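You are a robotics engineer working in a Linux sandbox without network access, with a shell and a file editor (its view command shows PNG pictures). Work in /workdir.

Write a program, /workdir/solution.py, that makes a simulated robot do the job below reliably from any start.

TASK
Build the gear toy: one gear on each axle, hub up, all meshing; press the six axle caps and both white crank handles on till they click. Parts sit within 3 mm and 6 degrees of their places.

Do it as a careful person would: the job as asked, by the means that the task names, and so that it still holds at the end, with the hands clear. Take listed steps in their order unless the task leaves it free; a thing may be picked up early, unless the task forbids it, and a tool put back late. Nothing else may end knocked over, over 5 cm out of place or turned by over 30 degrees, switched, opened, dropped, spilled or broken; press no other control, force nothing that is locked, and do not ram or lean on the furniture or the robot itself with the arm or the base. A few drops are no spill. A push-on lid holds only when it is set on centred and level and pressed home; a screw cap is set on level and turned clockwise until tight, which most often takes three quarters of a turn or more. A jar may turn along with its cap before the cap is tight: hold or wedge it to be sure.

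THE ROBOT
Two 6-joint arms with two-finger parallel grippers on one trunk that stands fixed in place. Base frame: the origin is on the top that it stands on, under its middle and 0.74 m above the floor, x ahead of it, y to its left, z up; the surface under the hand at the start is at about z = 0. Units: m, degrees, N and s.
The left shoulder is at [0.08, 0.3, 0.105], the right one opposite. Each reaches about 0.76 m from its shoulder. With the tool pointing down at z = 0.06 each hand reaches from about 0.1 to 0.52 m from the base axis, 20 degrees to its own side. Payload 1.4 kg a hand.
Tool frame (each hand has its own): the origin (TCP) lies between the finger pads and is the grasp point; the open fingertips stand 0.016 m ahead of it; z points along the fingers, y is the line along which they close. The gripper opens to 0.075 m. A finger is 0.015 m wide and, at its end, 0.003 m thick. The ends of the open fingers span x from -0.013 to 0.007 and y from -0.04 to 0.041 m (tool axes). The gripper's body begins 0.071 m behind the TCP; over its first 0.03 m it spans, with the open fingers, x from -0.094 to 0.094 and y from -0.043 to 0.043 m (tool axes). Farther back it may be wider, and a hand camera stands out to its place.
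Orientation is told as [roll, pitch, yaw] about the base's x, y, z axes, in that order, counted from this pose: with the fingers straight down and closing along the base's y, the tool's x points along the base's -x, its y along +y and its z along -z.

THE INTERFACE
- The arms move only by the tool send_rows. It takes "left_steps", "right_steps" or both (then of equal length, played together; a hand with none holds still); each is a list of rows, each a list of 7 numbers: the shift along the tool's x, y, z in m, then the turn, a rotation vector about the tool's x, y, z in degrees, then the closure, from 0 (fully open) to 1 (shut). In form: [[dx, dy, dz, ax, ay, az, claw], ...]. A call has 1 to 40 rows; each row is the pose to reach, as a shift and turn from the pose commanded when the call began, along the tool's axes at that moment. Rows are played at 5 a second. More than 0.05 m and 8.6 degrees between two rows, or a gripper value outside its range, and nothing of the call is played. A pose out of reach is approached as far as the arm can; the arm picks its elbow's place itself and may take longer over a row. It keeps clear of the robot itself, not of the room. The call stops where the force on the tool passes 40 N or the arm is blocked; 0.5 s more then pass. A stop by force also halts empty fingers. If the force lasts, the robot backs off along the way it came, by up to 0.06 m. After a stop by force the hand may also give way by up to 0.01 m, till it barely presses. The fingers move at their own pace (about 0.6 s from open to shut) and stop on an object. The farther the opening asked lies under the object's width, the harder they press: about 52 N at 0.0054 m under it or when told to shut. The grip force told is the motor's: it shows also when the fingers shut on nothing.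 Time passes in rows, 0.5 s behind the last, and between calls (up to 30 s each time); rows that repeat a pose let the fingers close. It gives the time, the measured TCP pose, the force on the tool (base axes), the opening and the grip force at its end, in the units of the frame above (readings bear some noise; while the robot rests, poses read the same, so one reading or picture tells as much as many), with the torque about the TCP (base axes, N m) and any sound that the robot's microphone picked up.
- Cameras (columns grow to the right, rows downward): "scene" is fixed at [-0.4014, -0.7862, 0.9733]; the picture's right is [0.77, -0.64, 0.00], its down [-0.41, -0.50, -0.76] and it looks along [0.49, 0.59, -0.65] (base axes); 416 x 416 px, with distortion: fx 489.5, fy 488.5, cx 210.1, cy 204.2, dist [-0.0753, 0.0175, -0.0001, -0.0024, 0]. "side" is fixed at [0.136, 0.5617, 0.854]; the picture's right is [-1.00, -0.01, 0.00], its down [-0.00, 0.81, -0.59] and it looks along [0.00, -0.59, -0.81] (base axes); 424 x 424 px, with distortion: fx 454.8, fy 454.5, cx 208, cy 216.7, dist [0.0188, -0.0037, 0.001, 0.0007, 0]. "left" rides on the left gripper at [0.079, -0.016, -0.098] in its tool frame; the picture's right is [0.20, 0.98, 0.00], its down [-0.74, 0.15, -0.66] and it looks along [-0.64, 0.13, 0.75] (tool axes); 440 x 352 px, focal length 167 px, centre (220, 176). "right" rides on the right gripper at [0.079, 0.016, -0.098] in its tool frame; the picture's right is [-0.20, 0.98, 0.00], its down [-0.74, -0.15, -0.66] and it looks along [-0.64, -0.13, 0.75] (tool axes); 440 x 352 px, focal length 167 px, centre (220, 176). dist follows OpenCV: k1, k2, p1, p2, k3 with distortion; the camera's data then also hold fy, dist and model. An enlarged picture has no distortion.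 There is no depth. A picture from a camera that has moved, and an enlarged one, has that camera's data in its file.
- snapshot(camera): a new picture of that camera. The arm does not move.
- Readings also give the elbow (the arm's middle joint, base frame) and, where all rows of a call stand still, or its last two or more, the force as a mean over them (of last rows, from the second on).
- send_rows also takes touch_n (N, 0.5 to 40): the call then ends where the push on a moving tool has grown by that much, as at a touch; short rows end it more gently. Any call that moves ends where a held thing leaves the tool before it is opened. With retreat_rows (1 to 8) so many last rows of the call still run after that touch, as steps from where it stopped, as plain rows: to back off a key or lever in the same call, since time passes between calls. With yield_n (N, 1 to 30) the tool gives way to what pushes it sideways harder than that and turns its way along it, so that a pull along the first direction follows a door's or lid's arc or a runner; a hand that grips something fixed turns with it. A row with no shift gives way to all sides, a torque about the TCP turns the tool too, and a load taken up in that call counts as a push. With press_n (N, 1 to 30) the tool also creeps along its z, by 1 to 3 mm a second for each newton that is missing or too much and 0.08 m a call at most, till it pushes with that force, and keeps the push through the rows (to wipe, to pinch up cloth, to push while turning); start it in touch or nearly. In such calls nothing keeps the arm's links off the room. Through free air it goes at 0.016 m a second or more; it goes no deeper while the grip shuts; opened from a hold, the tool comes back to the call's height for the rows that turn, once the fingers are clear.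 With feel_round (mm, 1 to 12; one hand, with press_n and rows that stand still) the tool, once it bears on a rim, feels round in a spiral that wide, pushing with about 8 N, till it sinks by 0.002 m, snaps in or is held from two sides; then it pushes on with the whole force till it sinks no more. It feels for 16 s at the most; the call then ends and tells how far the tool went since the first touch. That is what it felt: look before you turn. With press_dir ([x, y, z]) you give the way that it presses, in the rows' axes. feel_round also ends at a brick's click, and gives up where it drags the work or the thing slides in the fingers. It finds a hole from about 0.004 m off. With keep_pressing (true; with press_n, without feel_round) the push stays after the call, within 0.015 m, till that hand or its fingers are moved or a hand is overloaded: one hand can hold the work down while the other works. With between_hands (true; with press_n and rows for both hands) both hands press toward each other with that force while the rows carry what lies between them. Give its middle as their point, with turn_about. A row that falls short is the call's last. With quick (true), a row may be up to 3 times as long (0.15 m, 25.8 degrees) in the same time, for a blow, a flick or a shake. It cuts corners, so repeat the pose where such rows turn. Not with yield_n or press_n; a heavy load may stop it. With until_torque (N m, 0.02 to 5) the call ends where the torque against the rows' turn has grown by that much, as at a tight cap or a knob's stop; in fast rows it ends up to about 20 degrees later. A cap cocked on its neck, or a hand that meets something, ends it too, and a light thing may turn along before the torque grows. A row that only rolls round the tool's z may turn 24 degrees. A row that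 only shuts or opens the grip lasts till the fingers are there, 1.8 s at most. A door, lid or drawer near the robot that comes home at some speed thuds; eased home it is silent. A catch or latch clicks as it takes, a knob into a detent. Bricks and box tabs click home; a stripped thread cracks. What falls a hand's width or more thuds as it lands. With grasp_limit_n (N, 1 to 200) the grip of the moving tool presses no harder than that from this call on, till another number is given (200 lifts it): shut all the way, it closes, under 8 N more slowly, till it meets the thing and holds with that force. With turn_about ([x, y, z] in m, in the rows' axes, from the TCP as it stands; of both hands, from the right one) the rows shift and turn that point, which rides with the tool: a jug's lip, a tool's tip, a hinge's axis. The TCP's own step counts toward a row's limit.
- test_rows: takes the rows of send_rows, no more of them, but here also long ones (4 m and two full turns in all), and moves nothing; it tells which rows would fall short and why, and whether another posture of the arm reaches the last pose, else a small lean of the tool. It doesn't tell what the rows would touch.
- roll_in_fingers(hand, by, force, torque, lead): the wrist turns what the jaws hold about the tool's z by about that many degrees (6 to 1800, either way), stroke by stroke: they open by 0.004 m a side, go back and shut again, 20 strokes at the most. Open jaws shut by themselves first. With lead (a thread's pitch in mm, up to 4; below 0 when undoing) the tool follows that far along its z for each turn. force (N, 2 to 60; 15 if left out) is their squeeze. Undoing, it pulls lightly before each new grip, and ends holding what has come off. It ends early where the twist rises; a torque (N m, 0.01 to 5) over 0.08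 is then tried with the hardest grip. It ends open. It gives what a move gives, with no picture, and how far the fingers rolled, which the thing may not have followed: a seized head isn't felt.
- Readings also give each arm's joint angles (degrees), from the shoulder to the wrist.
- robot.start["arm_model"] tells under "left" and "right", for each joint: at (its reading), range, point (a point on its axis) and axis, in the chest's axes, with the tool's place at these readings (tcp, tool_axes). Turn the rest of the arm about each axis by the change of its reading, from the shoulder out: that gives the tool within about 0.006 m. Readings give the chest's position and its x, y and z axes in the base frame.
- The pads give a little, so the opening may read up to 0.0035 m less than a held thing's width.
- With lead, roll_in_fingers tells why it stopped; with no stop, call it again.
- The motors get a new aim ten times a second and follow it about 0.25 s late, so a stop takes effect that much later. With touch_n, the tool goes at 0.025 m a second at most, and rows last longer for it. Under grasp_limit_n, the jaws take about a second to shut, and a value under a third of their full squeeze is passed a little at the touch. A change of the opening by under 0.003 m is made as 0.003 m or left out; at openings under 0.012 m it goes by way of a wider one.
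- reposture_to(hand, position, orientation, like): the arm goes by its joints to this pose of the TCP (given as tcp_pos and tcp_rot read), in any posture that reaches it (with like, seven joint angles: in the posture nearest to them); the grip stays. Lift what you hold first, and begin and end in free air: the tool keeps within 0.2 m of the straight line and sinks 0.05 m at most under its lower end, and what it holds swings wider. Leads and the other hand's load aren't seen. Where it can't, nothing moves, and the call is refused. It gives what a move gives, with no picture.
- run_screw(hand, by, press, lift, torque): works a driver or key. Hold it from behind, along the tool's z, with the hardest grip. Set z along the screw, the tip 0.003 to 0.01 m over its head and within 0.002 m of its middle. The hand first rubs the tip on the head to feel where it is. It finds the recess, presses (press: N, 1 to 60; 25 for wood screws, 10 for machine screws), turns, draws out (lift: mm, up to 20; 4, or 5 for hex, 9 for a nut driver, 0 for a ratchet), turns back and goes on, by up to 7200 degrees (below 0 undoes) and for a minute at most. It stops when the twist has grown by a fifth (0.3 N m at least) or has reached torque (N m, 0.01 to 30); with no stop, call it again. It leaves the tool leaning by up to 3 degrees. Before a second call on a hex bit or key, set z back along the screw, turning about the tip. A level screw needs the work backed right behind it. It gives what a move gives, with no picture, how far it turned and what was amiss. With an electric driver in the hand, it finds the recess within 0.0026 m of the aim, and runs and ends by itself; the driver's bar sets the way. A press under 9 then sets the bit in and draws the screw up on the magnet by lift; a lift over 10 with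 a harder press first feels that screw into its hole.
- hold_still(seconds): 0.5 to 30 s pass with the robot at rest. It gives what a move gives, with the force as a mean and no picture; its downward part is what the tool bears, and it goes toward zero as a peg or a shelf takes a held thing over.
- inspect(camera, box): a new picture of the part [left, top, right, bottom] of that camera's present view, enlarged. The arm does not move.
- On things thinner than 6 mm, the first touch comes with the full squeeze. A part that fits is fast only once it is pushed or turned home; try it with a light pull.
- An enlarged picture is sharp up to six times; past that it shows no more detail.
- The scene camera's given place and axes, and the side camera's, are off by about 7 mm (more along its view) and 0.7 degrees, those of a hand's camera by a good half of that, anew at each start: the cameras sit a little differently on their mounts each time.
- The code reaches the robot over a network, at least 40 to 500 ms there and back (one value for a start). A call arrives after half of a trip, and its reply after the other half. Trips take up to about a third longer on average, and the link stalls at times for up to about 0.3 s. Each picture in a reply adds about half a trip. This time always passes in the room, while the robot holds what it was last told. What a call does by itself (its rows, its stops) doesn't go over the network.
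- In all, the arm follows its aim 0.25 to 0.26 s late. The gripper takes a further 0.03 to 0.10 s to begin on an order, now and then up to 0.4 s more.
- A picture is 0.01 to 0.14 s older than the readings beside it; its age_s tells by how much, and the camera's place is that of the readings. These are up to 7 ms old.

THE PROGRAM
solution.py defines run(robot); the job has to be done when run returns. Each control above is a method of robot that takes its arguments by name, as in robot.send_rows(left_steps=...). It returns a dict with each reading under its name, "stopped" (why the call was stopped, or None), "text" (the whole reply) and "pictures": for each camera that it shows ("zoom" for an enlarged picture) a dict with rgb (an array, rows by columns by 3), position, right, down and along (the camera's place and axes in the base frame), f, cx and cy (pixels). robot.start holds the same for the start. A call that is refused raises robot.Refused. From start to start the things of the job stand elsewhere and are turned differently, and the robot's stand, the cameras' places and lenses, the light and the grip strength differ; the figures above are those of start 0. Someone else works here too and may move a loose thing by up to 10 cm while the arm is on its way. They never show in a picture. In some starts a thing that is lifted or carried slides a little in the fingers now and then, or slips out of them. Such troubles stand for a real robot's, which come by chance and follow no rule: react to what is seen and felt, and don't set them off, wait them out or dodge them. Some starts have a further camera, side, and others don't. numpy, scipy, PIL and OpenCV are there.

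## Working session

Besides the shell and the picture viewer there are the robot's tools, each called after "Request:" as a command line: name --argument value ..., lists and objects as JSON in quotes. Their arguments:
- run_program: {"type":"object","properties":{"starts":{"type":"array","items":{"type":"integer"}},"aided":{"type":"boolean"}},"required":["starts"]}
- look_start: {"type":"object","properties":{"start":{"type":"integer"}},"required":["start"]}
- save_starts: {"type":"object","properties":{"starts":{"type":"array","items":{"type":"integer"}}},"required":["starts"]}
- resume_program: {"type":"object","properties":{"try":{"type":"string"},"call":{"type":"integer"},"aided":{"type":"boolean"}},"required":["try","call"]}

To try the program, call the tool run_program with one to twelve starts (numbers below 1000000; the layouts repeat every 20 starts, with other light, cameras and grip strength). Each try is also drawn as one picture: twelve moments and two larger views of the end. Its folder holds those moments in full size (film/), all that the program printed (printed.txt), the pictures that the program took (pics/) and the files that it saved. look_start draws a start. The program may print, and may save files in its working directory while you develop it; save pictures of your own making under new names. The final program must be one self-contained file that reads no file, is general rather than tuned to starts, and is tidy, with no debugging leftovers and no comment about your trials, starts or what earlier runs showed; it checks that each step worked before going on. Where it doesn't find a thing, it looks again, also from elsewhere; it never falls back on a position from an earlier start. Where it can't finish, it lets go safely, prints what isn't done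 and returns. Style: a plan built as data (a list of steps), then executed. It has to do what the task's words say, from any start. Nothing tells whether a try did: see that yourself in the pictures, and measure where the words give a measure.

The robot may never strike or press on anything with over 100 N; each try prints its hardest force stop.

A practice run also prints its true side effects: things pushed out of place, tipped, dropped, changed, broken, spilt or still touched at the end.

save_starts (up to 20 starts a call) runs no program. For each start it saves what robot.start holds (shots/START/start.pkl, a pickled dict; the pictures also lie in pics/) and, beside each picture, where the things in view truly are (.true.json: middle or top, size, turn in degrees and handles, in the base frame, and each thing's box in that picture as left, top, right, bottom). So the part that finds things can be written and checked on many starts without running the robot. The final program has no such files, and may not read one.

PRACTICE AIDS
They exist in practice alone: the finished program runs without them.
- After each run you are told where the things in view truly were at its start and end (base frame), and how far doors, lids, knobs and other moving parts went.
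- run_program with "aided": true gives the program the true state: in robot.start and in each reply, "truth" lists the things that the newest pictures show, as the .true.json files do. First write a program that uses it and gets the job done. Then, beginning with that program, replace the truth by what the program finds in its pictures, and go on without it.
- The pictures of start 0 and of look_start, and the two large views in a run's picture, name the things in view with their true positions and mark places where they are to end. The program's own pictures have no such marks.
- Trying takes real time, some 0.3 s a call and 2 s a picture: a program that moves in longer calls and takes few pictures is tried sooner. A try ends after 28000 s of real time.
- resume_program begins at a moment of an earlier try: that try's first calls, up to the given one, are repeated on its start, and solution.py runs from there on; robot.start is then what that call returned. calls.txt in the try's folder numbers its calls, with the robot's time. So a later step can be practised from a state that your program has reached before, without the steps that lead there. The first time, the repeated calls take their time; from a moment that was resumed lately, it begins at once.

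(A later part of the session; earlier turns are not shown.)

Request:
run_program --starts '[1,3,5,9,12,13,15,16,18,8,11,14]' --aided true

```text
start 1: the program ran to its end; ended at 1169 s after 1531 calls; force stops 0; side effects: none; picture: runs/016_start1/film.png
truly, at the start (base frame, m): gear toy base middle [0.34, 0.06, 0.037], turned -90.0 degrees; toy gear middle [0.441, -0.235, 0.022], turned 127.0 degrees; toy gear middle [0.314, 0.266, 0.022], turned 39.0 degrees; toy gear middle [0.275, -0.16, 0.022], turned 10.0 degrees; toy gear middle [0.389, 0.414, 0.022], turned -179.0 degrees; toy gear middle [0.338, -0.34, 0.018], turned -152.0 degrees; toy gear middle [0.27, 0.365, 0.022], turned -126.0 degrees; axle cap middle [0.199, 0.261, 0.016], turned 77.0 degrees; axle cap middle [0.125, 0.219, 0.007], turned 30.0 degrees; axle cap middle [0.125, 0.015, 0.007], turned 161.0 degrees; axle cap middle [0.232, -0.026, 0.016], turned 88.0 degrees; axle cap middle [0.183, -0.07, 0.016], turned 43.0 degrees; axle cap middle [0.195, -0.027, 0.016], turned -141.0 degrees; crank handle middle [0.464, 0.065, 0.016], turned 20.0 degrees; crank handle middle [0.543, 0.0, 0.007], turned -3.0 degrees; blue t-shirt middle [0.314, -0.483, 0.032], its own corners (two of the hem, then the upper outer ends) [[0.309, -0.404, 0.001], [0.319, -0.476, 0.001], [0.216, -0.533, 0.001], [0.391, -0.428, 0.001]], the middle of its top edge [0.292, -0.567, 0.005], 20% lying open
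truly, at the end (base frame, m): gear toy base middle [0.34, 0.06, 0.037], turned -90.0 degrees; toy gear middle [0.352, 0.17, 0.044], turned -155.0 degrees; toy gear middle [0.327, 0.124, 0.044], turned 30.0 degrees; toy gear middle [0.344, 0.087, 0.044], turned 35.0 degrees; toy gear middle [0.323, 0.033, 0.044], turned 127.0 degrees; toy gear middle [0.346, -0.013, 0.044], turned -62.0 degrees; toy gear middle [0.325, -0.057, 0.044], turned 167.0 degrees; axle cap middle [0.327, 0.123, 0.065], turned 28.0 degrees; axle cap middle [0.352, 0.17, 0.065], turned 79.0 degrees; axle cap middle [0.322, 0.034, 0.065], turned -168.0 degrees; axle cap middle [0.344, 0.086, 0.065], turned 108.0 degrees; axle cap middle [0.324, -0.057, 0.065], turned 23.0 degrees; axle cap middle [0.346, -0.014, 0.065], turned -160.0 degrees; crank handle middle [0.31, 0.051, 0.065], turned -112.0 degrees; crank handle middle [0.333, 0.161, 0.065], turned 124.0 degrees; blue t-shirt middle [0.314, -0.483, 0.032], its own corners (two of the hem, then the upper outer ends) [[0.309, -0.404, 0.001], [0.319, -0.476, 0.001], [0.216, -0.533, 0.001], [0.391, -0.428, 0.001]], the middle of its top edge [0.292, -0.567, 0.005], 20% lying open
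result 11111111111111 troubles 1 cpu 163

start 3: the program ran to its end; ended at 1060 s after 905 calls; force stops 0; side effects: none; picture: runs/016_start3/film.png
truly, at the start (base frame, m): gear toy base middle [0.39, -0.09, 0.037], turned -90.0 degrees; toy gear middle [0.506, -0.362, 0.022], turned 36.0 degrees; toy gear middle [0.368, 0.131, 0.022], turned -35.0 degrees; toy gear middle [0.325, -0.31, 0.022], turned 10.0 degrees; toy gear middle [0.48, 0.185, 0.022], turned 29.0 degrees; toy gear middle [0.353, -0.432, 0.022], turned 168.0 degrees; toy gear middle [0.344, 0.256, 0.022], turned -39.0 degrees; axle cap middle [0.271, 0.265, 0.016], turned 103.0 degrees; axle cap middle [0.204, 0.103, 0.011], turned -51.0 degrees; axle cap middle [0.218, -0.196, 0.016], turned -12.0 degrees; axle cap middle [0.219, -0.132, 0.016], turned 162.0 degrees; axle cap middle [0.237, -0.071, 0.016], turned -1.0 degrees; axle cap middle [0.284, -0.079, 0.016], turned 72.0 degrees; crank handle middle [0.49, -0.037, 0.016], turned 1.0 degrees; crank handle middle [0.522, -0.016, 0.015], turned -90.0 degrees; folded red t-shirt middle [0.33, 0.435, 0.031], turned -89.0 degrees
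truly, at the end (base frame, m): gear toy base middle [0.39, -0.09, 0.037], turned -90.0 degrees; toy gear middle [0.401, 0.02, 0.044], turned 90.0 degrees; toy gear middle [0.377, -0.027, 0.044], turned -62.0 degrees; toy gear middle [0.394, -0.064, 0.044], turned 34.0 degrees; toy gear middle [0.372, -0.116, 0.044], turned -9.0 degrees; toy gear middle [0.396, -0.164, 0.044], turned -134.0 degrees; toy gear middle [0.374, -0.207, 0.044], turned -90.0 degrees; axle cap middle [0.402, 0.02, 0.065], turned 65.0 degrees; axle cap middle [0.377, -0.027, 0.065], turned -143.0 degrees; axle cap middle [0.374, -0.207, 0.065], turned -30.0 degrees; axle cap middle [0.395, -0.164, 0.065], turned 150.0 degrees; axle cap middle [0.372, -0.116, 0.065], turned -23.0 degrees; axle cap middle [0.394, -0.064, 0.065], turned 72.0 degrees; crank handle middle [0.393, -0.12, 0.065], turned -83.0 degrees; crank handle middle [0.401, 0.041, 0.065], turned -167.0 degrees; folded red t-shirt middle [0.33, 0.435, 0.031], turned -89.0 degrees
result 11111111111111 troubles 2 cpu 84

start 5: the program ran to its end; ended at 1762 s after 1866 calls; force stops 0; side effects: none; picture: runs/016_start5/film.png
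truly, at the start (base frame, m): gear toy base middle [0.34, -0.04, 0.037], turned -90.0 degrees; toy gear middle [0.416, -0.387, 0.022], turned 11.0 degrees; toy gear middle [0.482, -0.018, 0.02], turned -127.0 degrees; toy gear middle [0.404, -0.259, 0.022], turned 10.0 degrees; toy gear middle [0.483, 0.224, 0.02], turned 173.0 degrees; toy gear middle [0.241, -0.396, 0.022], turned 169.0 degrees; toy gear middle [0.354, 0.304, 0.022], turned 151.0 degrees; axle cap middle [0.184, 0.193, 0.016], turned -33.0 degrees; axle cap middle [0.111, 0.086, 0.007], turned 145.0 degrees; axle cap middle [0.134, -0.12, 0.007], turned -112.0 degrees; axle cap middle [0.241, -0.136, 0.016], turned -103.0 degrees; axle cap middle [0.195, -0.005, 0.016], turned 110.0 degrees; axle cap middle [0.2, -0.195, 0.016], turned -71.0 degrees; crank handle middle [0.491, 0.143, 0.011], turned -72.0 degrees; crank handle middle [0.465, -0.122, 0.016], turned -178.0 degrees; folded red t-shirt middle [0.28, 0.485, 0.031], turned -89.0 degrees
truly, at the end (base frame, m): gear toy base middle [0.34, -0.04, 0.037], turned -90.0 degrees; toy gear middle [0.352, 0.069, 0.044], turned 74.0 degrees; toy gear middle [0.327, 0.023, 0.044], turned -160.0 degrees; toy gear middle [0.344, -0.014, 0.044], turned 38.0 degrees; toy gear middle [0.323, -0.067, 0.044], turned 125.0 degrees; toy gear middle [0.346, -0.113, 0.044], turned -134.0 degrees; toy gear middle [0.324, -0.157, 0.044], turned 90.0 degrees; axle cap middle [0.327, 0.023, 0.065], turned -4.0 degrees; axle cap middle [0.344, -0.014, 0.065], turned 173.0 degrees; axle cap middle [0.352, 0.07, 0.065], turned -78.0 degrees; axle cap middle [0.324, -0.157, 0.065], turned -127.0 degrees; axle cap middle [0.345, -0.114, 0.065], turned 79.0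 degrees; axle cap middle [0.322, -0.066, 0.065], turned -96.0 degrees; crank handle middle [0.358, 0.09, 0.065], turned -55.0 degrees; crank handle middle [0.31, -0.049, 0.065], turned -169.0 degrees; folded red t-shirt middle [0.28, 0.485, 0.031], turned -89.0 degrees
result 11111111111111 troubles 1 cpu 244

start 9: the program ran to its end; ended at 1067 s after 926 calls; force stops 0; side effects: none; picture: runs/016_start9/film.png
truly, at the start (base frame, m): gear toy base middle [0.354, -0.01, 0.037], turned 92.0 degrees; toy gear middle [0.462, -0.334, 0.022], turned -176.0 degrees; toy gear middle [0.484, 0.137, 0.019], turned 32.0 degrees; toy gear middle [0.275, -0.26, 0.022], turned 10.0 degrees; toy gear middle [0.452, 0.224, 0.022], turned -93.0 degrees; toy gear middle [0.29, -0.358, 0.022], turned -67.0 degrees; toy gear middle [0.329, 0.27, 0.022], turned 108.0 degrees; axle cap middle [0.189, 0.218, 0.016], turned 98.0 degrees; axle cap middle [0.199, 0.142, 0.016], turned 60.0 degrees; axle cap middle [0.197, -0.113, 0.016], turned -91.0 degrees; axle cap middle [0.097, -0.054, 0.007], turned -169.0 degrees; axle cap middle [0.137, -0.05, 0.007], turned 135.0 degrees; axle cap middle [0.053, -0.105, 0.007], turned 57.0 degrees; crank handle middle [0.484, -0.092, 0.007], turned 0.0 degrees; crank handle middle [0.469, -0.231, 0.015], turned -85.0 degrees; folded red t-shirt middle [0.28, 0.485, 0.031], turned -89.0 degrees
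truly, at the end (base frame, m): gear toy base middle [0.354, -0.01, 0.037], turned 92.0 degrees; toy gear middle [0.346, -0.12, 0.044], turned -133.0 degrees; toy gear middle [0.37, -0.072, 0.044], turned -15.0 degrees; toy gear middle [0.351, -0.036, 0.044], turned 42.0 degrees; toy gear middle [0.371, 0.018, 0.044], turned -103.0 degrees; toy gear middle [0.346, 0.064, 0.044], turned 17.0 degrees; toy gear middle [0.365, 0.108, 0.044], turned 64.0 degrees; axle cap middle [0.371, 0.017, 0.065], turned 137.0 degrees; axle cap middle [0.365, 0.108, 0.065], turned 78.0 degrees; axle cap middle [0.346, 0.064, 0.065], turned -59.0 degrees; axle cap middle [0.369, -0.072, 0.065], turned -139.0 degrees; axle cap middle [0.346, -0.12, 0.065], turned -70.0 degrees; axle cap middle [0.351, -0.036, 0.065], turned 77.0 degrees; crank handle middle [0.332, -0.135, 0.065], turned 175.0 degrees; crank handle middle [0.366, -0.003, 0.065], turned -25.0 degrees; folded red t-shirt middle [0.28, 0.485, 0.031], turned -89.0 degrees
result 11111111111111 troubles 0 cpu 114

start 12: the program ran to its end; ended at 1760 s after 1352 calls; force stops 0; side effects: none; picture: runs/016_start12/film.png
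truly, at the start (base frame, m): gear toy base middle [0.34, -0.04, 0.037], turned -90.0 degrees; toy gear middle [0.487, -0.305, 0.02], turned -38.0 degrees; toy gear middle [0.29, 0.161, 0.022], turned 58.0 degrees; toy gear middle [0.302, -0.247, 0.022], turned 10.0 degrees; toy gear middle [0.39, 0.2, 0.022], turned 60.0 degrees; toy gear middle [0.274, -0.456, 0.013], turned 93.0 degrees; toy gear middle [0.328, 0.316, 0.022], turned 92.0 degrees; axle cap middle [0.231, 0.143, 0.016], turned 71.0 degrees; axle cap middle [0.173, 0.097, 0.016], turned -121.0 degrees; axle cap middle [0.18, -0.228, 0.016], turned -43.0 degrees; axle cap middle [0.133, -0.076, 0.007], turned 102.0 degrees; axle cap middle [0.135, -0.138, 0.007], turned -105.0 degrees; axle cap middle [0.124, -0.003, 0.009], turned -100.0 degrees; crank handle middle [0.489, -0.076, 0.011], turned 91.0 degrees; crank handle middle [0.462, -0.211, 0.016], turned 127.0 degrees; folded red t-shirt middle [0.28, 0.485, 0.031], turned -89.0 degrees
truly, at the end (base frame, m): gear toy base middle [0.34, -0.04, 0.037], turned -90.0 degrees; toy gear middle [0.351, 0.07, 0.044], turned 5.0 degrees; toy gear middle [0.327, 0.023, 0.044], turned 31.0 degrees; toy gear middle [0.343, -0.014, 0.044], turned 35.0 degrees; toy gear middle [0.322, -0.066, 0.044], turned -12.0 degrees; toy gear middle [0.345, -0.113, 0.044], turned 155.0 degrees; toy gear middle [0.324, -0.158, 0.044], turned 38.0 degrees; axle cap middle [0.322, -0.066, 0.065], turned 28.0 degrees; axle cap middle [0.324, -0.157, 0.065], turned -162.0 degrees; axle cap middle [0.345, -0.114, 0.065], turned -91.0 degrees; axle cap middle [0.343, -0.014, 0.065], turned 112.0 degrees; axle cap middle [0.352, 0.07, 0.065], turned -38.0 degrees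; axle cap middle [0.327, 0.023, 0.065], turned -18.0 degrees; crank handle middle [0.373, 0.072, 0.065], turned 74.0 degrees; crank handle middle [0.343, -0.071, 0.065], turned 83.0 degrees; folded red t-shirt middle [0.28, 0.485, 0.031], turned -89.0 degrees
result 11111111111111 troubles 2 cpu 218

start 13: the program ran to its end; ended at 1043 s after 933 calls; force stops 0; side effects: none; picture: runs/016_start13/film.png
truly, at the start (base frame, m): gear toy base middle [0.4, -0.097, 0.037], turned -91.0 degrees; toy gear middle [0.527, -0.377, 0.022], turned -32.0 degrees; toy gear middle [0.338, 0.114, 0.022], turned -41.0 degrees; toy gear middle [0.519, -0.234, 0.022], turned 55.0 degrees; toy gear middle [0.533, 0.188, 0.022], turned 68.0 degrees; toy gear middle [0.356, -0.484, 0.02], turned 30.0 degrees; toy gear middle [0.424, 0.255, 0.022], turned -55.0 degrees; axle cap middle [0.204, 0.118, 0.007], turned 45.0 degrees; axle cap middle [0.266, 0.16, 0.016], turned -131.0 degrees; axle cap middle [0.248, -0.267, 0.016], turned 118.0 degrees; axle cap middle [0.285, -0.087, 0.016], turned 175.0 degrees; axle cap middle [0.233, -0.119, 0.016], turned -138.0 degrees; axle cap middle [0.132, -0.143, 0.007], turned -133.0 degrees; crank handle middle [0.487, -0.119, 0.016], turned 61.0 degrees; crank handle middle [0.418, -0.297, 0.016], turned -90.0 degrees; folded red t-shirt middle [0.33, 0.435, 0.031], turned -89.0 degrees
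truly, at the end (base frame, m): gear toy base middle [0.4, -0.097, 0.037], turned -91.0 degrees; toy gear middle [0.413, 0.012, 0.044], turned 40.0 degrees; toy gear middle [0.387, -0.034, 0.044], turned -55.0 degrees; toy gear middle [0.404, -0.071, 0.044], turned 93.0 degrees; toy gear middle [0.381, -0.123, 0.044], turned -9.0 degrees; toy gear middle [0.405, -0.171, 0.044], turned 80.0 degrees; toy gear middle [0.383, -0.215, 0.044], turned -116.0 degrees; axle cap middle [0.413, 0.012, 0.065], turned 44.0 degrees; axle cap middle [0.388, -0.034, 0.065], turned -142.0 degrees; axle cap middle [0.382, -0.123, 0.065], turned 136.0 degrees; axle cap middle [0.404, -0.171, 0.065], turned 156.0 degrees; axle cap middle [0.382, -0.214, 0.065], turned -171.0 degrees; axle cap middle [0.404, -0.071, 0.065], turned -134.0 degrees; crank handle middle [0.43, 0.026, 0.065], turned 95.0 degrees; crank handle middle [0.403, -0.127, 0.065], turned -145.0 degrees; folded red t-shirt middle [0.33, 0.435, 0.031], turned -89.0 degrees
result 11111111111111 troubles 0 cpu 89

start 15: the program ran to its end; ended at 1790 s after 1072 calls; force stops 0; side effects: none; picture: runs/016_start15/film.png
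truly, at the start (base frame, m): gear toy base middle [0.389, 0.069, 0.037], turned -91.0 degrees; toy gear middle [0.423, -0.259, 0.022], turned 25.0 degrees; toy gear middle [0.327, 0.279, 0.022], turned -41.0 degrees; toy gear middle [0.32, -0.15, 0.022], turned 9.0 degrees; toy gear middle [0.515, 0.376, 0.022], turned 166.0 degrees; toy gear middle [0.302, -0.292, 0.022], turned 15.0 degrees; toy gear middle [0.326, 0.415, 0.022], turned -128.0 degrees; axle cap middle [0.243, 0.271, 0.016], turned 86.0 degrees; axle cap middle [0.182, 0.221, 0.007], turned -1.0 degrees; axle cap middle [0.192, -0.047, 0.009], turned 81.0 degrees; axle cap middle [0.183, -0.015, 0.007], turned -43.0 degrees; axle cap middle [0.255, -0.013, 0.016], turned -26.0 degrees; axle cap middle [0.28, 0.029, 0.016], turned -76.0 degrees; crank handle middle [0.397, 0.275, 0.016], turned -30.0 degrees; crank handle middle [0.533, -0.039, 0.007], turned 1.0 degrees; blue t-shirt middle [0.364, -0.483, 0.032], its own corners (two of the hem, then the upper outer ends) [[0.359, -0.404, 0.001], [0.369, -0.476, 0.001], [0.266, -0.533, 0.001], [0.441, -0.428, 0.001]], the middle of its top edge [0.342, -0.567, 0.005], 20% lying open
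truly, at the end (base frame, m): gear toy base middle [0.389, 0.069, 0.037], turned -91.0 degrees; toy gear middle [0.402, 0.178, 0.044], turned 69.0 degrees; toy gear middle [0.377, 0.132, 0.044], turned -62.0 degrees; toy gear middle [0.393, 0.095, 0.044], turned 33.0 degrees; toy gear middle [0.371, 0.042, 0.044], turned 125.0 degrees; toy gear middle [0.393, -0.005, 0.044], turned 44.0 degrees; toy gear middle [0.371, -0.048, 0.044], turned 166.0 degrees; axle cap middle [0.371, 0.043, 0.065], turned 35.0 degrees; axle cap middle [0.402, 0.178, 0.065], turned -162.0 degrees; axle cap middle [0.393, 0.095, 0.065], turned 14.0 degrees; axle cap middle [0.377, 0.132, 0.065], turned 166.0 degrees; axle cap middle [0.393, -0.005, 0.065], turned -7.0 degrees; axle cap middle [0.371, -0.048, 0.065], turned -97.0 degrees; crank handle middle [0.359, 0.06, 0.065], turned -145.0 degrees; crank handle middle [0.409, 0.198, 0.065], turned -62.0 degrees; blue t-shirt middle [0.364, -0.483, 0.032], its own corners (two of the hem, then the upper outer ends) [[0.359, -0.404, 0.001], [0.369, -0.476, 0.001], [0.266, -0.533, 0.001], [0.441, -0.428, 0.001]], the middle of its top edge [0.342, -0.567, 0.005], 20% lying open
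result 11111111111111 troubles 1 cpu 177

start 16: the program ran to its end; ended at 1348 s after 1028 calls; force stops 0; side effects: none; picture: runs/016_start16/film.png
truly, at the start (base frame, m): gear toy base middle [0.39, 0.06, 0.037], turned -90.0 degrees; toy gear middle [0.412, -0.323, 0.022], turned -104.0 degrees; toy gear middle [0.354, 0.273, 0.022], turned 105.0 degrees; toy gear middle [0.325, -0.16, 0.022], turned 10.0 degrees; toy gear middle [0.489, 0.29, 0.022], turned -81.0 degrees; toy gear middle [0.325, -0.243, 0.022], turned -13.0 degrees; toy gear middle [0.415, 0.4, 0.022], turned -58.0 degrees; axle cap middle [0.217, 0.182, 0.016], turned -107.0 degrees; axle cap middle [0.265, 0.305, 0.016], turned -115.0 degrees; axle cap middle [0.178, 0.099, 0.009], turned 73.0 degrees; axle cap middle [0.237, -0.088, 0.016], turned -172.0 degrees; axle cap middle [0.183, -0.026, 0.007], turned -164.0 degrees; axle cap middle [0.233, 0.046, 0.016], turned -143.0 degrees; crank handle middle [0.576, 0.074, 0.007], turned -25.0 degrees; crank handle middle [0.511, 0.193, 0.016], turned -12.0 degrees; blue t-shirt middle [0.364, -0.483, 0.032], its own corners (two of the hem, then the upper outer ends) [[0.359, -0.404, 0.001], [0.369, -0.476, 0.001], [0.266, -0.533, 0.001], [0.441, -0.428, 0.001]], the middle of its top edge [0.342, -0.567, 0.005], 20% lying open
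truly, at the end (base frame, m): gear toy base middle [0.39, 0.06, 0.037], turned -90.0 degrees; toy gear middle [0.401, 0.17, 0.044], turned 9.0 degrees; toy gear middle [0.377, 0.124, 0.044], turned 73.0 degrees; toy gear middle [0.393, 0.086, 0.044], turned 37.0 degrees; toy gear middle [0.372, 0.034, 0.044], turned -77.0 degrees; toy gear middle [0.395, -0.014, 0.044], turned 11.0 degrees; toy gear middle [0.374, -0.057, 0.044], turned -116.0 degrees; axle cap middle [0.377, 0.123, 0.065], turned -99.0 degrees; axle cap middle [0.372, 0.034, 0.065], turned -151.0 degrees; axle cap middle [0.402, 0.17, 0.065], turned 90.0 degrees; axle cap middle [0.374, -0.057, 0.065], turned 179.0 degrees; axle cap middle [0.393, 0.086, 0.065], turned -134.0 degrees; axle cap middle [0.395, -0.013, 0.065], turned -126.0 degrees; crank handle middle [0.377, 0.013, 0.065], turned 23.0 degrees; crank handle middle [0.422, 0.173, 0.065], turned -100.0 degrees; blue t-shirt middle [0.364, -0.483, 0.032], its own corners (two of the hem, then the upper outer ends) [[0.359, -0.404, 0.001], [0.369, -0.476, 0.001], [0.266, -0.533, 0.001], [0.441, -0.428, 0.001]], the middle of its top edge [0.342, -0.567, 0.005], 20% lying open
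result 11111111111111 troubles 1 cpu 116

start 18: the program ran to its end; ended at 1530 s after 1010 calls; force stops 0; side effects: none; picture: runs/016_start18/film.png
truly, at the start (base frame, m): gear toy base middle [0.51, 0.078, 0.036], turned 169.0 degrees; toy gear middle [0.52, -0.275, 0.022], turned 81.0 degrees; toy gear middle [0.325, 0.22, 0.022], turned -40.0 degrees; toy gear middle [0.475, -0.13, 0.022], turned 97.0 degrees; toy gear middle [0.508, 0.323, 0.022], turned -130.0 degrees; toy gear middle [0.337, -0.35, 0.022], turned -21.0 degrees; toy gear middle [0.32, 0.341, 0.022], turned -141.0 degrees; axle cap middle [0.229, 0.229, 0.016], turned 120.0 degrees; axle cap middle [0.234, 0.071, 0.016], turned 31.0 degrees; axle cap middle [0.221, -0.123, 0.016], turned -7.0 degrees; axle cap middle [0.144, -0.012, 0.007], turned 50.0 degrees; axle cap middle [0.286, -0.105, 0.016], turned -104.0 degrees; axle cap middle [0.264, 0.021, 0.016], turned 124.0 degrees; crank handle middle [0.502, -0.051, 0.016], turned -172.0 degrees; crank handle middle [0.533, -0.093, 0.013], turned 32.0 degrees; blue t-shirt middle [0.364, -0.533, 0.032], its own corners (two of the hem, then the upper outer ends) [[0.359, -0.454, 0.001], [0.369, -0.526, 0.001], [0.266, -0.583, 0.001], [0.441, -0.478, 0.001]], the middle of its top edge [0.342, -0.617, 0.005], 20% lying open
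truly, at the end (base frame, m): gear toy base middle [0.511, 0.078, 0.036], turned 169.0 degrees; toy gear middle [0.616, 0.046, 0.041], turned 94.0 degrees; toy gear middle [0.575, 0.078, 0.041], turned -85.0 degrees; toy gear middle [0.536, 0.069, 0.042], turned 119.0 degrees; toy gear middle [0.488, 0.1, 0.043], turned 179.0 degrees; toy gear middle [0.437, 0.086, 0.043], turned 19.0 degrees; toy gear middle [0.399, 0.115, 0.044], turned -166.0 degrees; axle cap middle [0.616, 0.046, 0.062], turned -180.0 degrees; axle cap middle [0.437, 0.087, 0.065], turned 49.0 degrees; axle cap middle [0.575, 0.079, 0.062], turned 47.0 degrees; axle cap middle [0.399, 0.116, 0.065], turned 89.0 degrees; axle cap middle [0.536, 0.07, 0.063], turned -64.0 degrees; axle cap middle [0.488, 0.1, 0.064], turned 150.0 degrees; crank handle middle [0.467, 0.101, 0.064], turned -45.0 degrees; crank handle middle [0.615, 0.067, 0.062], turned 34.0 degrees; folded red t-shirt middle [0.33, 0.535, 0.031], turned -89.0 degrees
result 11111111111111 troubles 3 cpu 105

start 8: the program ran to its end; ended at 979 s after 902 calls; force stops 0; side effects: none; picture: runs/016_start8/film.png
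truly, at the start (base frame, m): gear toy base middle [0.39, -0.04, 0.037], turned -90.0 degrees; toy gear middle [0.505, -0.355, 0.022], turned 80.0 degrees; toy gear middle [0.532, 0.121, 0.02], turned -135.0 degrees; toy gear middle [0.356, -0.252, 0.022], turned -97.0 degrees; toy gear middle [0.5, 0.274, 0.022], turned -121.0 degrees; toy gear middle [0.3, -0.352, 0.022], turned 36.0 degrees; toy gear middle [0.342, 0.249, 0.022], turned -81.0 degrees; axle cap middle [0.218, 0.188, 0.016], turned 123.0 degrees; axle cap middle [0.271, 0.168, 0.016], turned -85.0 degrees; axle cap middle [0.235, -0.073, 0.016], turned 122.0 degrees; axle cap middle [0.163, -0.048, 0.007], turned -69.0 degrees; axle cap middle [0.234, -0.23, 0.016], turned 138.0 degrees; axle cap middle [0.219, -0.128, 0.016], turned -146.0 degrees; crank handle middle [0.419, 0.151, 0.016], turned -159.0 degrees; crank handle middle [0.514, -0.105, 0.016], turned -73.0 degrees; folded red t-shirt middle [0.33, 0.485, 0.031], turned -89.0 degrees
truly, at the end (base frame, m): gear toy base middle [0.39, -0.04, 0.037], turned -90.0 degrees; toy gear middle [0.402, 0.069, 0.044], turned 87.0 degrees; toy gear middle [0.377, 0.023, 0.044], turned -149.0 degrees; toy gear middle [0.394, -0.014, 0.044], turned -56.0 degrees; toy gear middle [0.372, -0.066, 0.044], turned 173.0 degrees; toy gear middle [0.395, -0.113, 0.044], turned 82.0 degrees; toy gear middle [0.374, -0.157, 0.044], turned -116.0 degrees; axle cap middle [0.377, 0.023, 0.065], turned 92.0 degrees; axle cap middle [0.393, -0.014, 0.065], turned -95.0 degrees; axle cap middle [0.395, -0.114, 0.065], turned 107.0 degrees; axle cap middle [0.374, -0.157, 0.065], turned -120.0 degrees; axle cap middle [0.402, 0.07, 0.065], turned 124.0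 degrees; axle cap middle [0.372, -0.066, 0.065], turned -157.0 degrees; crank handle middle [0.351, -0.064, 0.065], turned 146.0 degrees; crank handle middle [0.403, 0.091, 0.065], turned -138.0 degrees; folded red t-shirt middle [0.33, 0.485, 0.031], turned -89.0 degrees
result 11111111111111 troubles 0 cpu 90

start 11: the program ran to its end; ended at 1082 s after 927 calls; force stops 0; side effects: none; picture: runs/016_start11/film.png
truly, at the start (base frame, m): gear toy base middle [0.389, 0.075, 0.037], turned -89.0 degrees; toy gear middle [0.429, -0.218, 0.022], turned -22.0 degrees; toy gear middle [0.32, 0.283, 0.022], turned -39.0 degrees; toy gear middle [0.329, -0.147, 0.022], turned 11.0 degrees; toy gear middle [0.526, 0.307, 0.021], turned 50.0 degrees; toy gear middle [0.327, -0.267, 0.022], turned 52.0 degrees; toy gear middle [0.389, 0.393, 0.022], turned 155.0 degrees; axle cap middle [0.276, 0.335, 0.016], turned -46.0 degrees; axle cap middle [0.233, 0.185, 0.016], turned 147.0 degrees; axle cap middle [0.295, 0.038, 0.016], turned -102.0 degrees; axle cap middle [0.266, -0.081, 0.016], turned 88.0 degrees; axle cap middle [0.221, 0.107, 0.016], turned 82.0 degrees; axle cap middle [0.226, -0.019, 0.016], turned -49.0 degrees; crank handle middle [0.494, 0.133, 0.016], turned -49.0 degrees; crank handle middle [0.566, -0.121, 0.007], turned 146.0 degrees; blue t-shirt middle [0.364, -0.483, 0.032], its own corners (two of the hem, then the upper outer ends) [[0.359, -0.404, 0.001], [0.369, -0.476, 0.001], [0.266, -0.533, 0.001], [0.441, -0.428, 0.001]], the middle of its top edge [0.342, -0.567, 0.005], 20% lying open
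truly, at the end (base frame, m): gear toy base middle [0.389, 0.075, 0.037], turned -89.0 degrees; toy gear middle [0.398, 0.185, 0.044], turned 7.0 degrees; toy gear middle [0.375, 0.138, 0.044], turned -57.0 degrees; toy gear middle [0.392, 0.101, 0.044], turned 34.0 degrees; toy gear middle [0.372, 0.048, 0.044], turned 20.0 degrees; toy gear middle [0.397, 0.001, 0.044], turned 82.0 degrees; toy gear middle [0.376, -0.043, 0.044], turned 91.0 degrees; axle cap middle [0.372, 0.048, 0.065], turned -95.0 degrees; axle cap middle [0.392, 0.101, 0.065], turned 146.0 degrees; axle cap middle [0.399, 0.184, 0.065], turned -101.0 degrees; axle cap middle [0.375, 0.137, 0.065], turned 117.0 degrees; axle cap middle [0.376, -0.043, 0.065], turned 60.0 degrees; axle cap middle [0.396, 0.001, 0.065], turned -26.0 degrees; crank handle middle [0.392, 0.055, 0.065], turned -175.0 degrees; crank handle middle [0.42, 0.187, 0.065], turned 148.0 degrees; blue t-shirt middle [0.364, -0.483, 0.032], its own corners (two of the hem, then the upper outer ends) [[0.359, -0.404, 0.001], [0.369, -0.476, 0.001], [0.266, -0.533, 0.001], [0.441, -0.428, 0.001]], the middle of its top edge [0.342, -0.567, 0.005], 20% lying open
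result 11111111111111 troubles 0 cpu 97

start 14: the program ran to its end; ended at 1040 s after 933 calls; force stops 0; side effects: none; picture: runs/016_start14/film.png
truly, at the start (base frame, m): gear toy base middle [0.34, -0.04, 0.037], turned -90.0 degrees; toy gear middle [0.488, -0.272, 0.02], turned 67.0 degrees; toy gear middle [0.275, 0.17, 0.022], turned -40.0 degrees; toy gear middle [0.335, -0.258, 0.022], turned 95.0 degrees; toy gear middle [0.485, 0.209, 0.02], turned 115.0 degrees; toy gear middle [0.246, -0.374, 0.022], turned 135.0 degrees; toy gear middle [0.272, 0.325, 0.022], turned 177.0 degrees; axle cap middle [0.133, 0.097, 0.007], turned 121.0 degrees; axle cap middle [0.229, -0.238, 0.016], turned 92.0 degrees; axle cap middle [0.151, -0.123, 0.007], turned 79.0 degrees; axle cap middle [0.156, -0.033, 0.011], turned -13.0 degrees; axle cap middle [0.206, -0.201, 0.016], turned -172.0 degrees; axle cap middle [0.198, -0.056, 0.016], turned -150.0 degrees; crank handle middle [0.453, -0.148, 0.016], turned 97.0 degrees; crank handle middle [0.469, -0.113, 0.016], turned -178.0 degrees; folded red t-shirt middle [0.28, 0.485, 0.031], turned -89.0 degrees
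truly, at the end (base frame, m): gear toy base middle [0.34, -0.04, 0.037], turned -90.0 degrees; toy gear middle [0.352, 0.069, 0.044], turned 101.0 degrees; toy gear middle [0.327, 0.023, 0.044], turned -46.0 degrees; toy gear middle [0.344, -0.014, 0.044], turned 146.0 degrees; toy gear middle [0.322, -0.066, 0.044], turned 86.0 degrees; toy gear middle [0.346, -0.114, 0.044], turned -179.0 degrees; toy gear middle [0.324, -0.157, 0.044], turned 95.0 degrees; axle cap middle [0.322, -0.066, 0.065], turned 80.0 degrees; axle cap middle [0.345, -0.114, 0.065], turned 110.0 degrees; axle cap middle [0.327, 0.023, 0.065], turned 124.0 degrees; axle cap middle [0.352, 0.07, 0.065], turned -74.0 degrees; axle cap middle [0.343, -0.014, 0.065], turned 168.0 degrees; axle cap middle [0.324, -0.157, 0.065], turned -177.0 degrees; crank handle middle [0.323, -0.045, 0.065], turned 136.0 degrees; crank handle middle [0.348, 0.09, 0.065], turned -125.0 degrees; folded red t-shirt middle [0.28, 0.485, 0.031], turned -89.0 degrees
result 11111111111111 troubles 1 cpu 85
```

```bash
cd /workdir/runs; for s in 1 3 5 12 15 16 18 14; do echo "== $s"; grep -n "TROUBLE\|STOP" 016_start$s/notes.txt | cut -c1-220; done; for s in 1 3 5 9 12 13 15 16 18 8 11 14; do echo $s $(ls 016_start$s/ck | sed 's/.pkl//; s/_step/:/' | tr '\n' ' '); done; grep -c "MOUNTED.* 0$" 016_*/notes.txt; du -sh /workdir/runs; df -h /workdir | tail -1
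```

```text
== 1
606:1337   913 TROUBLE axle cap at axle 6 the axle cap is no longer where it was
== 3
392: 564   591 TROUBLE axle cap at axle 5 the axle cap is no longer where it was
553: 782   865 TROUBLE crank handle at axle 6 the fingers do not get down around the crank handle
== 5
615:1302  1126 TROUBLE axle cap at axle 6 the axle cap is no longer where it was
== 12
379: 578   720 TROUBLE axle cap at axle 4 the axle cap is no longer where it was
507: 823  1079 TROUBLE axle cap at axle 6 the axle cap is no longer where it was
== 15
653: 952  1557 TROUBLE crank handle at axle 6 the fingers do not get down around the crank handle
== 16
665: 895  1132 TROUBLE crank handle at axle 6 the crank handle is no longer where it was
== 18
105: 258   294 TROUBLE orange gear at axle 2 the orange gear is no longer where it was
556: 774  1113 STOP stopped in row 40 (right hand): the held thing left the tool; the commanded pose is now the measured one 
557: 774  1113 TROUBLE crank handle at axle 3 the right arm was stopped
681: 942  1425 STOP stopped in row 13 (left hand): the held thing left the tool; the commanded pose is now the measured one 
682: 942  1425 TROUBLE crank handle at axle 6 the left arm was stopped
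== 14
191: 352   308 TROUBLE blue gear at axle 4 the blue gear is no longer where it was
1 0062_calibrated 0233:0 0270:1 0313:2 0348:3 0388:4 0428:5 0469:6 0504:7 0541:8 0580:9 0617:10 0653:11 1390:12 1459:13 1528_end
3 0062_calibrated 0184:0 0224:1 0258:2 0302:3 0340:4 0377:5 0411:6 0447:7 0482:8 0520:9 0559:10 0613:11 0690:12 0764:13 0902_end
5 0062_calibrated 0270:0 0314:1 0348:2 0393:3 0427:4 0470:5 0508:6 0549:7 0590:8 0623:9 0660:10 0699:11 1683:12 1755:13 1862_end
9 0062_calibrated 0230:0 0270:1 0306:2 0347:3 0383:4 0428:5 0459:6 0491:7 0526:8 0567:9 0603:10 0637:11 0731:12 0824:13 0922_end
12 0062_calibrated 0216:0 0251:1 0287:2 0329:3 0361:4 0398:5 0437:6 0481:7 0518:8 0560:9 0701:10 0808:11 1147:12 1229:13 1349_end
13 0062_calibrated 0217:0 0262:1 0301:2 0357:3 0392:4 0433:5 0488:6 0523:7 0559:8 0592:9 0632:10 0681:11 0719:12 0817:13 0930_end
15 0062_calibrated 0232:0 0267:1 0303:2 0345:3 0379:4 0412:5 0447:6 0482:7 0518:8 0553:9 0655:10 0755:11 0857:12 0926:13 1068_end
16 0062_calibrated 0237:0 0280:1 0322:2 0364:3 0411:4 0447:5 0490:6 0536:7 0581:8 0616:9 0656:10 0688:11 0765:12 0876:13 1024_end
18 0062_calibrated 0216:0 0251:1 0299:2 0345:3 0388:4 0431:5 0504:6 0537:7 0568:8 0613:9 0664:10 0703:11 0755:12 0853:13 1006_end
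8 0062_calibrated 0239:0 0279:1 0312:2 0358:3 0390:4 0429:5 0463:6 0499:7 0537:8 0574:9 0614:10 0652:11 0688:12 0789:13 0898_end
11 0062_calibrated 0260:0 0300:1 0342:2 0385:3 0425:4 0457:5 0490:6 0529:7 0571:8 0609:9 0648:10 0687:11 0726:12 0822:13 0924_end
14 0062_calibrated 0222:0 0262:1 0296:2 0345:3 0406:4 0445:5 0480:6 0517:7 0550:8 0594:9 0632:10 0671:11 0743:12 0849:13 0929_end
016_start1/notes.txt:6
016_start11/notes.txt:6
016_start12/notes.txt:6
016_start13/notes.txt:6
016_start14/notes.txt:6
016_start15/notes.txt:6
016_start16/notes.txt:6
016_start18/notes.txt:6
016_start3/notes.txt:6
016_start5/notes.txt:6
016_start8/notes.txt:6
016_start9/notes.txt:6
8.3G	/workdir/runs
/dev/vda        252G  9.8G   72G  13% /
```

View /workdir/runs/016_start18/film.png

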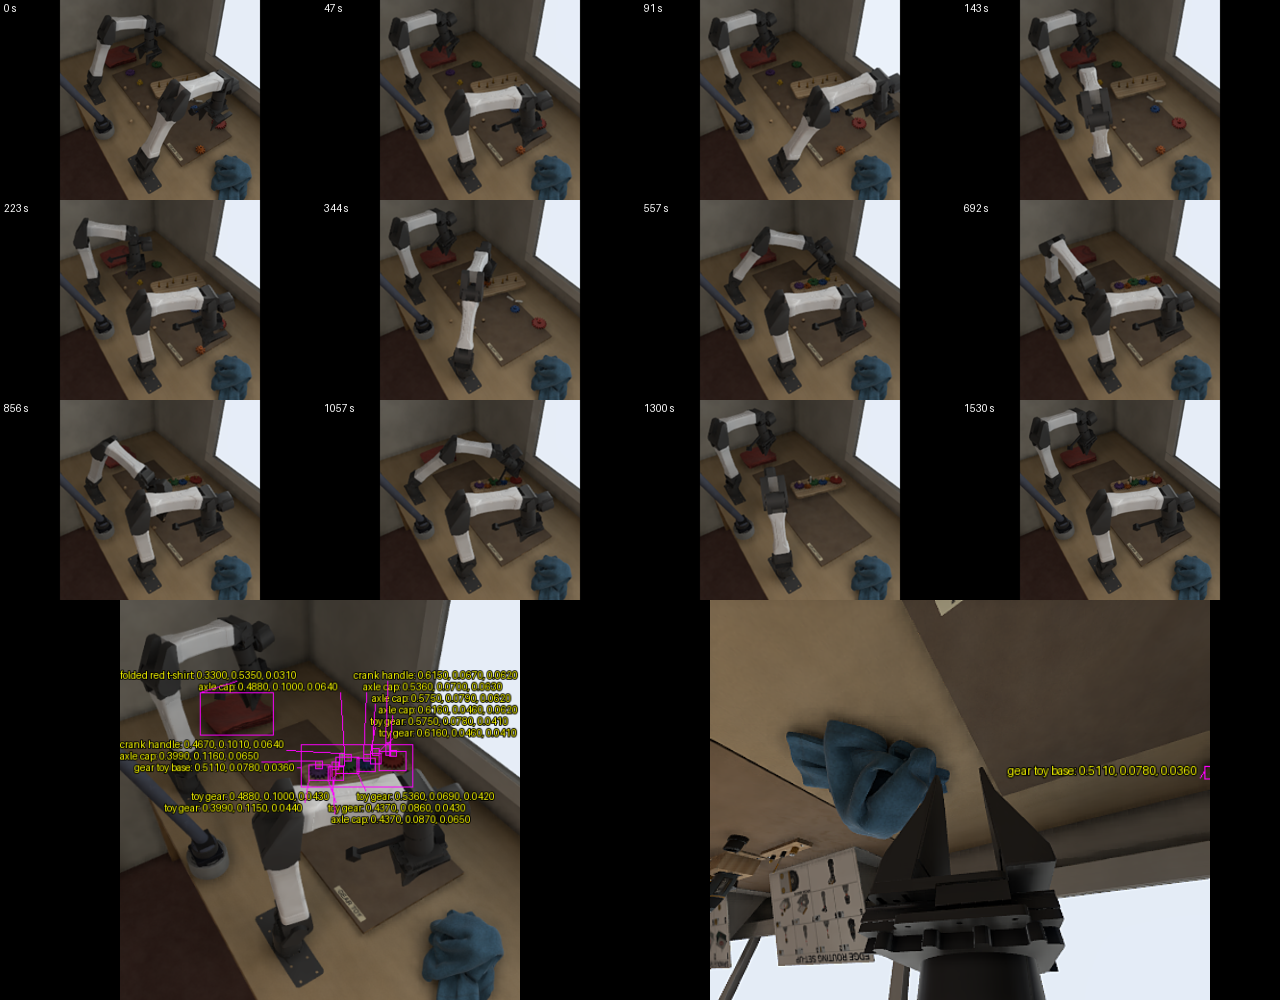

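```bash
cd /workdir/runs; awk '$1>=650 && $1<=1392' 016_start1/notes.txt | grep -v "settle\|  base\|  load\|press \|line up" | cut -c1-200 | head -70
```

```text
 650   608 TEXT send_rows ['heard: snap'] ['heard']
 653   613 MOUNTED axle cap at axle 5 1
 661   616   examine axle cap 0.36 0.24 [ 191.04 -219.34   17.61] [ 0.99  0.1  -0.04] False
 672   620   examine axle cap 0.32 0.12 [393.24 200.48  39.6 ] [-0.31 -0.87 -0.37] False
 692   629   examine axle cap 0.26 0.07 [372.82 214.27  49.06] [ 0.04 -0.99  0.11] False
 703   635   examine axle cap 0.42 0.25 [549.   -19.68  10.92] [0.64 0.03 0.77] False
 718   644   examine axle cap 0.40 0.03 [286.9  126.54  19.26] [ 0.76 -0.01  0.65] False
 720   644   examine axle cap 0.41 0.05 [287.12 121.33  18.95] [0.76 0.01 0.65] False
 737   655   examine axle cap 0.33 0.18 [189.48 430.41   8.32] [-0.02 -0.91 -0.41] False
 739   655   examine axle cap 0.32 0.16 [189.15 430.96   6.9 ] [-0.02 -0.91 -0.41] False
 740   655   test left hand would fall short: row 25, 26, 30, 31, 32, 33, 34, 35, 36 (row 25: joint 4 at its end (1 is at the shoulder); short by 0.013 m and 1.0 degrees; no clear posture reaches the 
 741   655   test left hand would fall short: row 25, 26, 30, 31, 32, 33, 34, 35, 36 (row 25: joint 4 at its end (1 is at the shoulder); short by 0.013 m and 1.0 degrees; no clear posture reaches the 
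 742   655   test left hand would fall short: row 21, 25, 26, 27, 28, 29, 30, 31, 32 (row 21: joint 4 at its end (1 is at the shoulder); short by 0.012 m and 1.0 degrees; no clear posture reaches the 
 743   655   test left hand would fall short: row 25, 26, 30, 31, 32, 33, 34, 35, 36, 38, 39 (row 25: joint 4 at its end (1 is at the shoulder); short by 0.013 m and 1.0 degrees; no clear posture reac
 744   655   test left hand would fall short: row 25, 26, 30, 31, 32, 33, 34, 35, 36, 38, 39 (row 25: joint 4 at its end (1 is at the shoulder); short by 0.013 m and 1.0 degrees; no clear posture reac
 745   655   test left hand would fall short: row 21, 25, 26, 27, 28, 29, 30, 31, 32, 38, 39 (row 21: joint 4 at its end (1 is at the shoulder); short by 0.012 m and 1.0 degrees; no clear posture reac
 746   655   test left hand would fall short: row 25, 26, 30, 31, 32, 33, 34, 35, 36, 38, 39 (row 25: joint 4 at its end (1 is at the shoulder); short by 0.013 m and 1.0 degrees; no clear posture reac
 747   655   test left hand would fall short: row 25, 26, 30, 31, 32, 33, 34, 35, 36, 38, 39 (row 25: joint 4 at its end (1 is at the shoulder); short by 0.013 m and 1.0 degrees; no clear posture reac
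 748   655   test left hand would fall short: row 21, 25, 26, 27, 28, 29, 30, 31, 32, 38, 39 (row 21: joint 4 at its end (1 is at the shoulder); short by 0.012 m and 1.0 degrees; no clear posture reac
 749   655   test left hand would fall short: row 25, 26, 27, 28, 29, 30, 31, 32, 35, 36, 39, 40 (row 25: joint 4 at its end (1 is at the shoulder); short by 0.024 m and 2.0 degrees; no clear posture 
 750   655   test left hand would fall short: row 25, 26, 27, 28, 29, 30, 31, 32, 35, 36, 39, 40 (row 25: joint 4 at its end (1 is at the shoulder); short by 0.023 m and 2.0 degrees; no clear posture 
 751   655   test left hand would fall short: row 21, 25, 26, 27, 28, 29, 30, 35, 36, 39, 40 (row 21: joint 4 at its end (1 is at the shoulder); short by 0.013 m and 1.0 degrees; no clear posture reac
 752   655   test left hand would fall short: row 25, 26, 27, 28, 29, 30, 31, 32, 35, 36, 39, 40 (row 25: joint 4 at its end (1 is at the shoulder); short by 0.024 m and 2.0 degrees; no clear posture 
 753   655   test left hand would fall short: row 25, 26, 27, 28, 29, 30, 31, 32, 35, 36, 39, 40 (row 25: joint 4 at its end (1 is at the shoulder); short by 0.023 m and 2.0 degrees; no clear posture 
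 754   655   test left hand would fall short: row 21, 25, 26, 27, 28, 29, 30, 35, 36, 39, 40 (row 21: joint 4 at its end (1 is at the shoulder); short by 0.013 m and 1.0 degrees; no clear posture reac
 755   655   test left hand would fall short: row 26, 27, 28, 29, 30, 32, 33, 36, 37, 39, 40 (row 26: joint 4 at its end (1 is at the shoulder); short by 0.023 m and 2.0 degrees; no clear posture reac
 756   655   test left hand would fall short: row 26, 27, 28, 29, 30, 32, 33, 36, 37, 39, 40 (row 26: joint 4 at its end (1 is at the shoulder); short by 0.032 m and 3.0 degrees; no clear posture reac
 757   655   test left hand would fall short: row 23, 24, 25, 26, 27, 28, 29, 30, 32, 33, 36, 37, 39, 40 (row 23: joint 4 at its end (1 is at the shoulder); short by 0.022 m and 2.0 degrees; no clear 
 758   655   test left hand would fall short: row 24, 25, 26, 27, 28, 29, 30, 31, 36, 39, 40 (row 24: joint 4 at its end (1 is at the shoulder); short by 0.012 m and 1.0 degrees; no clear posture reac
 759   655   test left hand would fall short: row 24, 25, 26, 27, 28, 29, 30, 31, 36, 39, 40 (row 24: joint 4 at its end (1 is at the shoulder); short by 0.012 m and 1.0 degrees; no clear posture reac
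 760   655   test left hand would fall short: row 21, 24, 25, 26, 27, 28, 29, 30, 36, 39, 40 (row 21: joint 4 at its end (1 is at the shoulder); short by 0.013 m and 1.0 degrees; no clear posture reac
 761   655   test left hand would fall short: row 25, 26, 27, 28, 29, 30, 34, 35, 36, 37, 39, 40 (row 25: joint 4 at its end (1 is at the shoulder); short by 0.022 m and 2.0 degrees; no clear posture 
 762   655   test left hand would fall short: row 25, 26, 27, 28, 29, 30, 34, 35, 36, 37, 39, 40 (row 25: joint 4 at its end (1 is at the shoulder); short by 0.022 m and 2.0 degrees; no clear posture 
 763   655   test left hand would fall short: row 22, 23, 24, 25, 26, 27, 28, 34, 35, 36, 37, 39, 40 (row 22: joint 4 at its end (1 is at the shoulder); short by 0.011 m and 1.0 degrees; no clear post
 764   655   test left hand would fall short: row 24, 25, 26, 27, 28, 29, 30, 31, 32, 34, 35, 36, 39, 40 (row 24: joint 4 at its end (1 is at the shoulder); short by 0.012 m and 1.0 degrees; no clear 
 765   655   test left hand would fall short: row 24, 25, 26, 27, 28, 29, 30, 31, 32, 34, 35, 36, 39, 40 (row 24: joint 4 at its end (1 is at the shoulder); short by 0.012 m and 1.0 degrees; no clear 
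 766   655   test left hand would fall short: row 21, 22, 24, 25, 26, 27, 28, 29, 30, 31, 32, 34, 35, 36, 39, 40 (row 21: joint 4 at its end (1 is at the shoulder); short by 0.013 m and 1.0 degrees; n
 767   655   test left hand would fall short: row 25, 26, 27, 28, 30, 31, 32, 33, 34, 35, 39, 40 (row 25: joint 4 at its end (1 is at the shoulder); short by 0.012 m and 1.0 degrees; no clear posture 
 768   655   test left hand would fall short: row 25, 26, 27, 28, 30, 31, 32, 33, 34, 35, 39, 40 (row 25: joint 4 at its end (1 is at the shoulder); short by 0.012 m and 1.0 degrees; no clear posture 
 769   655   test left hand would fall short: row 25, 26, 27, 28, 29, 30, 31, 32, 33, 34, 35, 39, 40 (row 25: joint 4 at its end (1 is at the shoulder); short by 0.023 m and 4.0 degrees; no clear post
 770   655   test left hand would fall short: row 25, 26, 27, 28, 30, 31, 32, 33, 34, 35, 39, 40 (row 25: joint 4 at its end (1 is at the shoulder); short by 0.012 m and 1.0 degrees; no clear posture 
 771   655   test left hand would fall short: row 25, 26, 27, 28, 30, 31, 32, 33, 34, 35, 39, 40 (row 25: joint 4 at its end (1 is at the shoulder); short by 0.012 m and 1.0 degrees; no clear posture 
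 772   655   test left hand would fall short: row 25, 26, 27, 28, 29, 30, 31, 32, 33, 34, 35, 39, 40 (row 25: joint 4 at its end (1 is at the shoulder); short by 0.022 m and 4.0 degrees; no clear post
 773   655   test left hand would fall short: row 23, 24, 25, 26, 27, 28, 29, 30, 31, 32, 33, 35, 36, 37, 38, 39, 40 (row 23: joint 4 at its end (1 is at the shoulder); short by 0.012 m and 1.0 degree
 774   655   test left hand would fall short: row 23, 24, 25, 26, 27, 28, 29, 30, 31, 32, 33, 35, 36, 37, 38, 39, 40 (row 23: joint 4 at its end (1 is at the shoulder); short by 0.012 m and 1.0 degree
 775   655   test left hand would fall short: row 21, 22, 23, 24, 25, 26, 27, 28, 29, 30, 31, 32, 33, 35, 36, 37, 38, 39, 40 (row 21: joint 4 at its end (1 is at the shoulder); short by 0.013 m and 1.
 783   662   examine axle cap 0.35 0.17 [477.89 426.49  16.16] [-0.8 -0.  -0.6] False
 793   670   examine axle cap 0.36 0.17 [534.77   5.26  17.54] [ 0.63 -0.04  0.77] False
 795   670   examine axle cap 0.60 0.44 [470.12  72.01  17.16] [-0.63 -0.2  -0.75] False
 804   675   examine axle cap 0.36 0.10 [336.85 -99.97  31.53] [ 0.    1.   -0.08] False
 806   675   examine axle cap 0.39 0.12 [312.15 -97.99  53.52] [ 0.01  1.   -0.08] False
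 808   675   examine axle cap 0.39 0.33 [137.8  205.76  12.44] [0.01 0.06 1.  ] False
 810   675   examine axle cap 0.40 0.31 [137.72 205.18  12.84] [0.02 0.07 1.  ] False
 849   695   examine axle cap 0.29 0.10 [ 285.89 -104.66   36.51] [0.51 0.36 0.78] False
 878   709   examine axle cap 0.34 0.20 [ 475.42 -319.07   14.96] [-0.87  0.01 -0.49] False
 880   709   examine axle cap 0.33 0.21 [ 476.53 -318.96   13.06] [-0.87  0.01 -0.5 ] False
 889   713   examine axle cap 0.30 0.18 [ 225.44 -516.1     9.47] [-0.48  0.69 -0.54] False
 891   713   examine axle cap 0.32 0.17 [ 224.69 -510.19   16.85] [-0.49  0.75 -0.45] False
 893   713   test right hand would fall short: row 28, 29, 30, 31 (row 28: joint 4 at its end (1 is at the shoulder); short by 0.011 m and 1.0 degrees; no clear posture reaches the last pose from here
 901   718   examine axle cap 0.33 0.20 [ 475.32 -321.66   15.26] [-0.81  0.02 -0.58] False
 909   720   examine axle cap 0.33 0.18 [ 476.16 -320.94   13.29] [-0.8   0.03 -0.6 ] False
 919   724   examine axle cap 0.40 0.15 [ 175.89 -643.86   14.38] [ 0.04 -0.61  0.79] False
 921   724   examine axle cap 0.37 0.18 [ 301.22 -604.99    4.83] [ 0.58 -0.45  0.68] False
 933   729   examine axle cap 0.26 0.25 [ 476.74 -317.01   15.42] [-0.89  0.01 -0.45] False
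 943   733   examine axle cap 0.33 0.06 [ 399.67 -402.48    2.05] [ 0.28  0.86 -0.43] False
 963   742   examine axle cap 0.31 0.12 [ 283.56 -106.46   38.73] [0.49 0.39 0.78] False
 965   742   examine axle cap 0.32 0.11 [ 284.18 -104.02   36.21] [0.54 0.33 0.77] False
 967   742   examine axle cap 0.30 0.11 [ 284.58 -105.07   36.3 ] [0.51 0.4  0.77] False
 988   752   examine axle cap 0.44 0.32 [140.24 199.64  14.68] [0.01 0.06 1.  ] False
 990   752   examine axle cap 0.44 0.32 [140.13 200.81  14.01] [0.   0.05 1.  ] False
```

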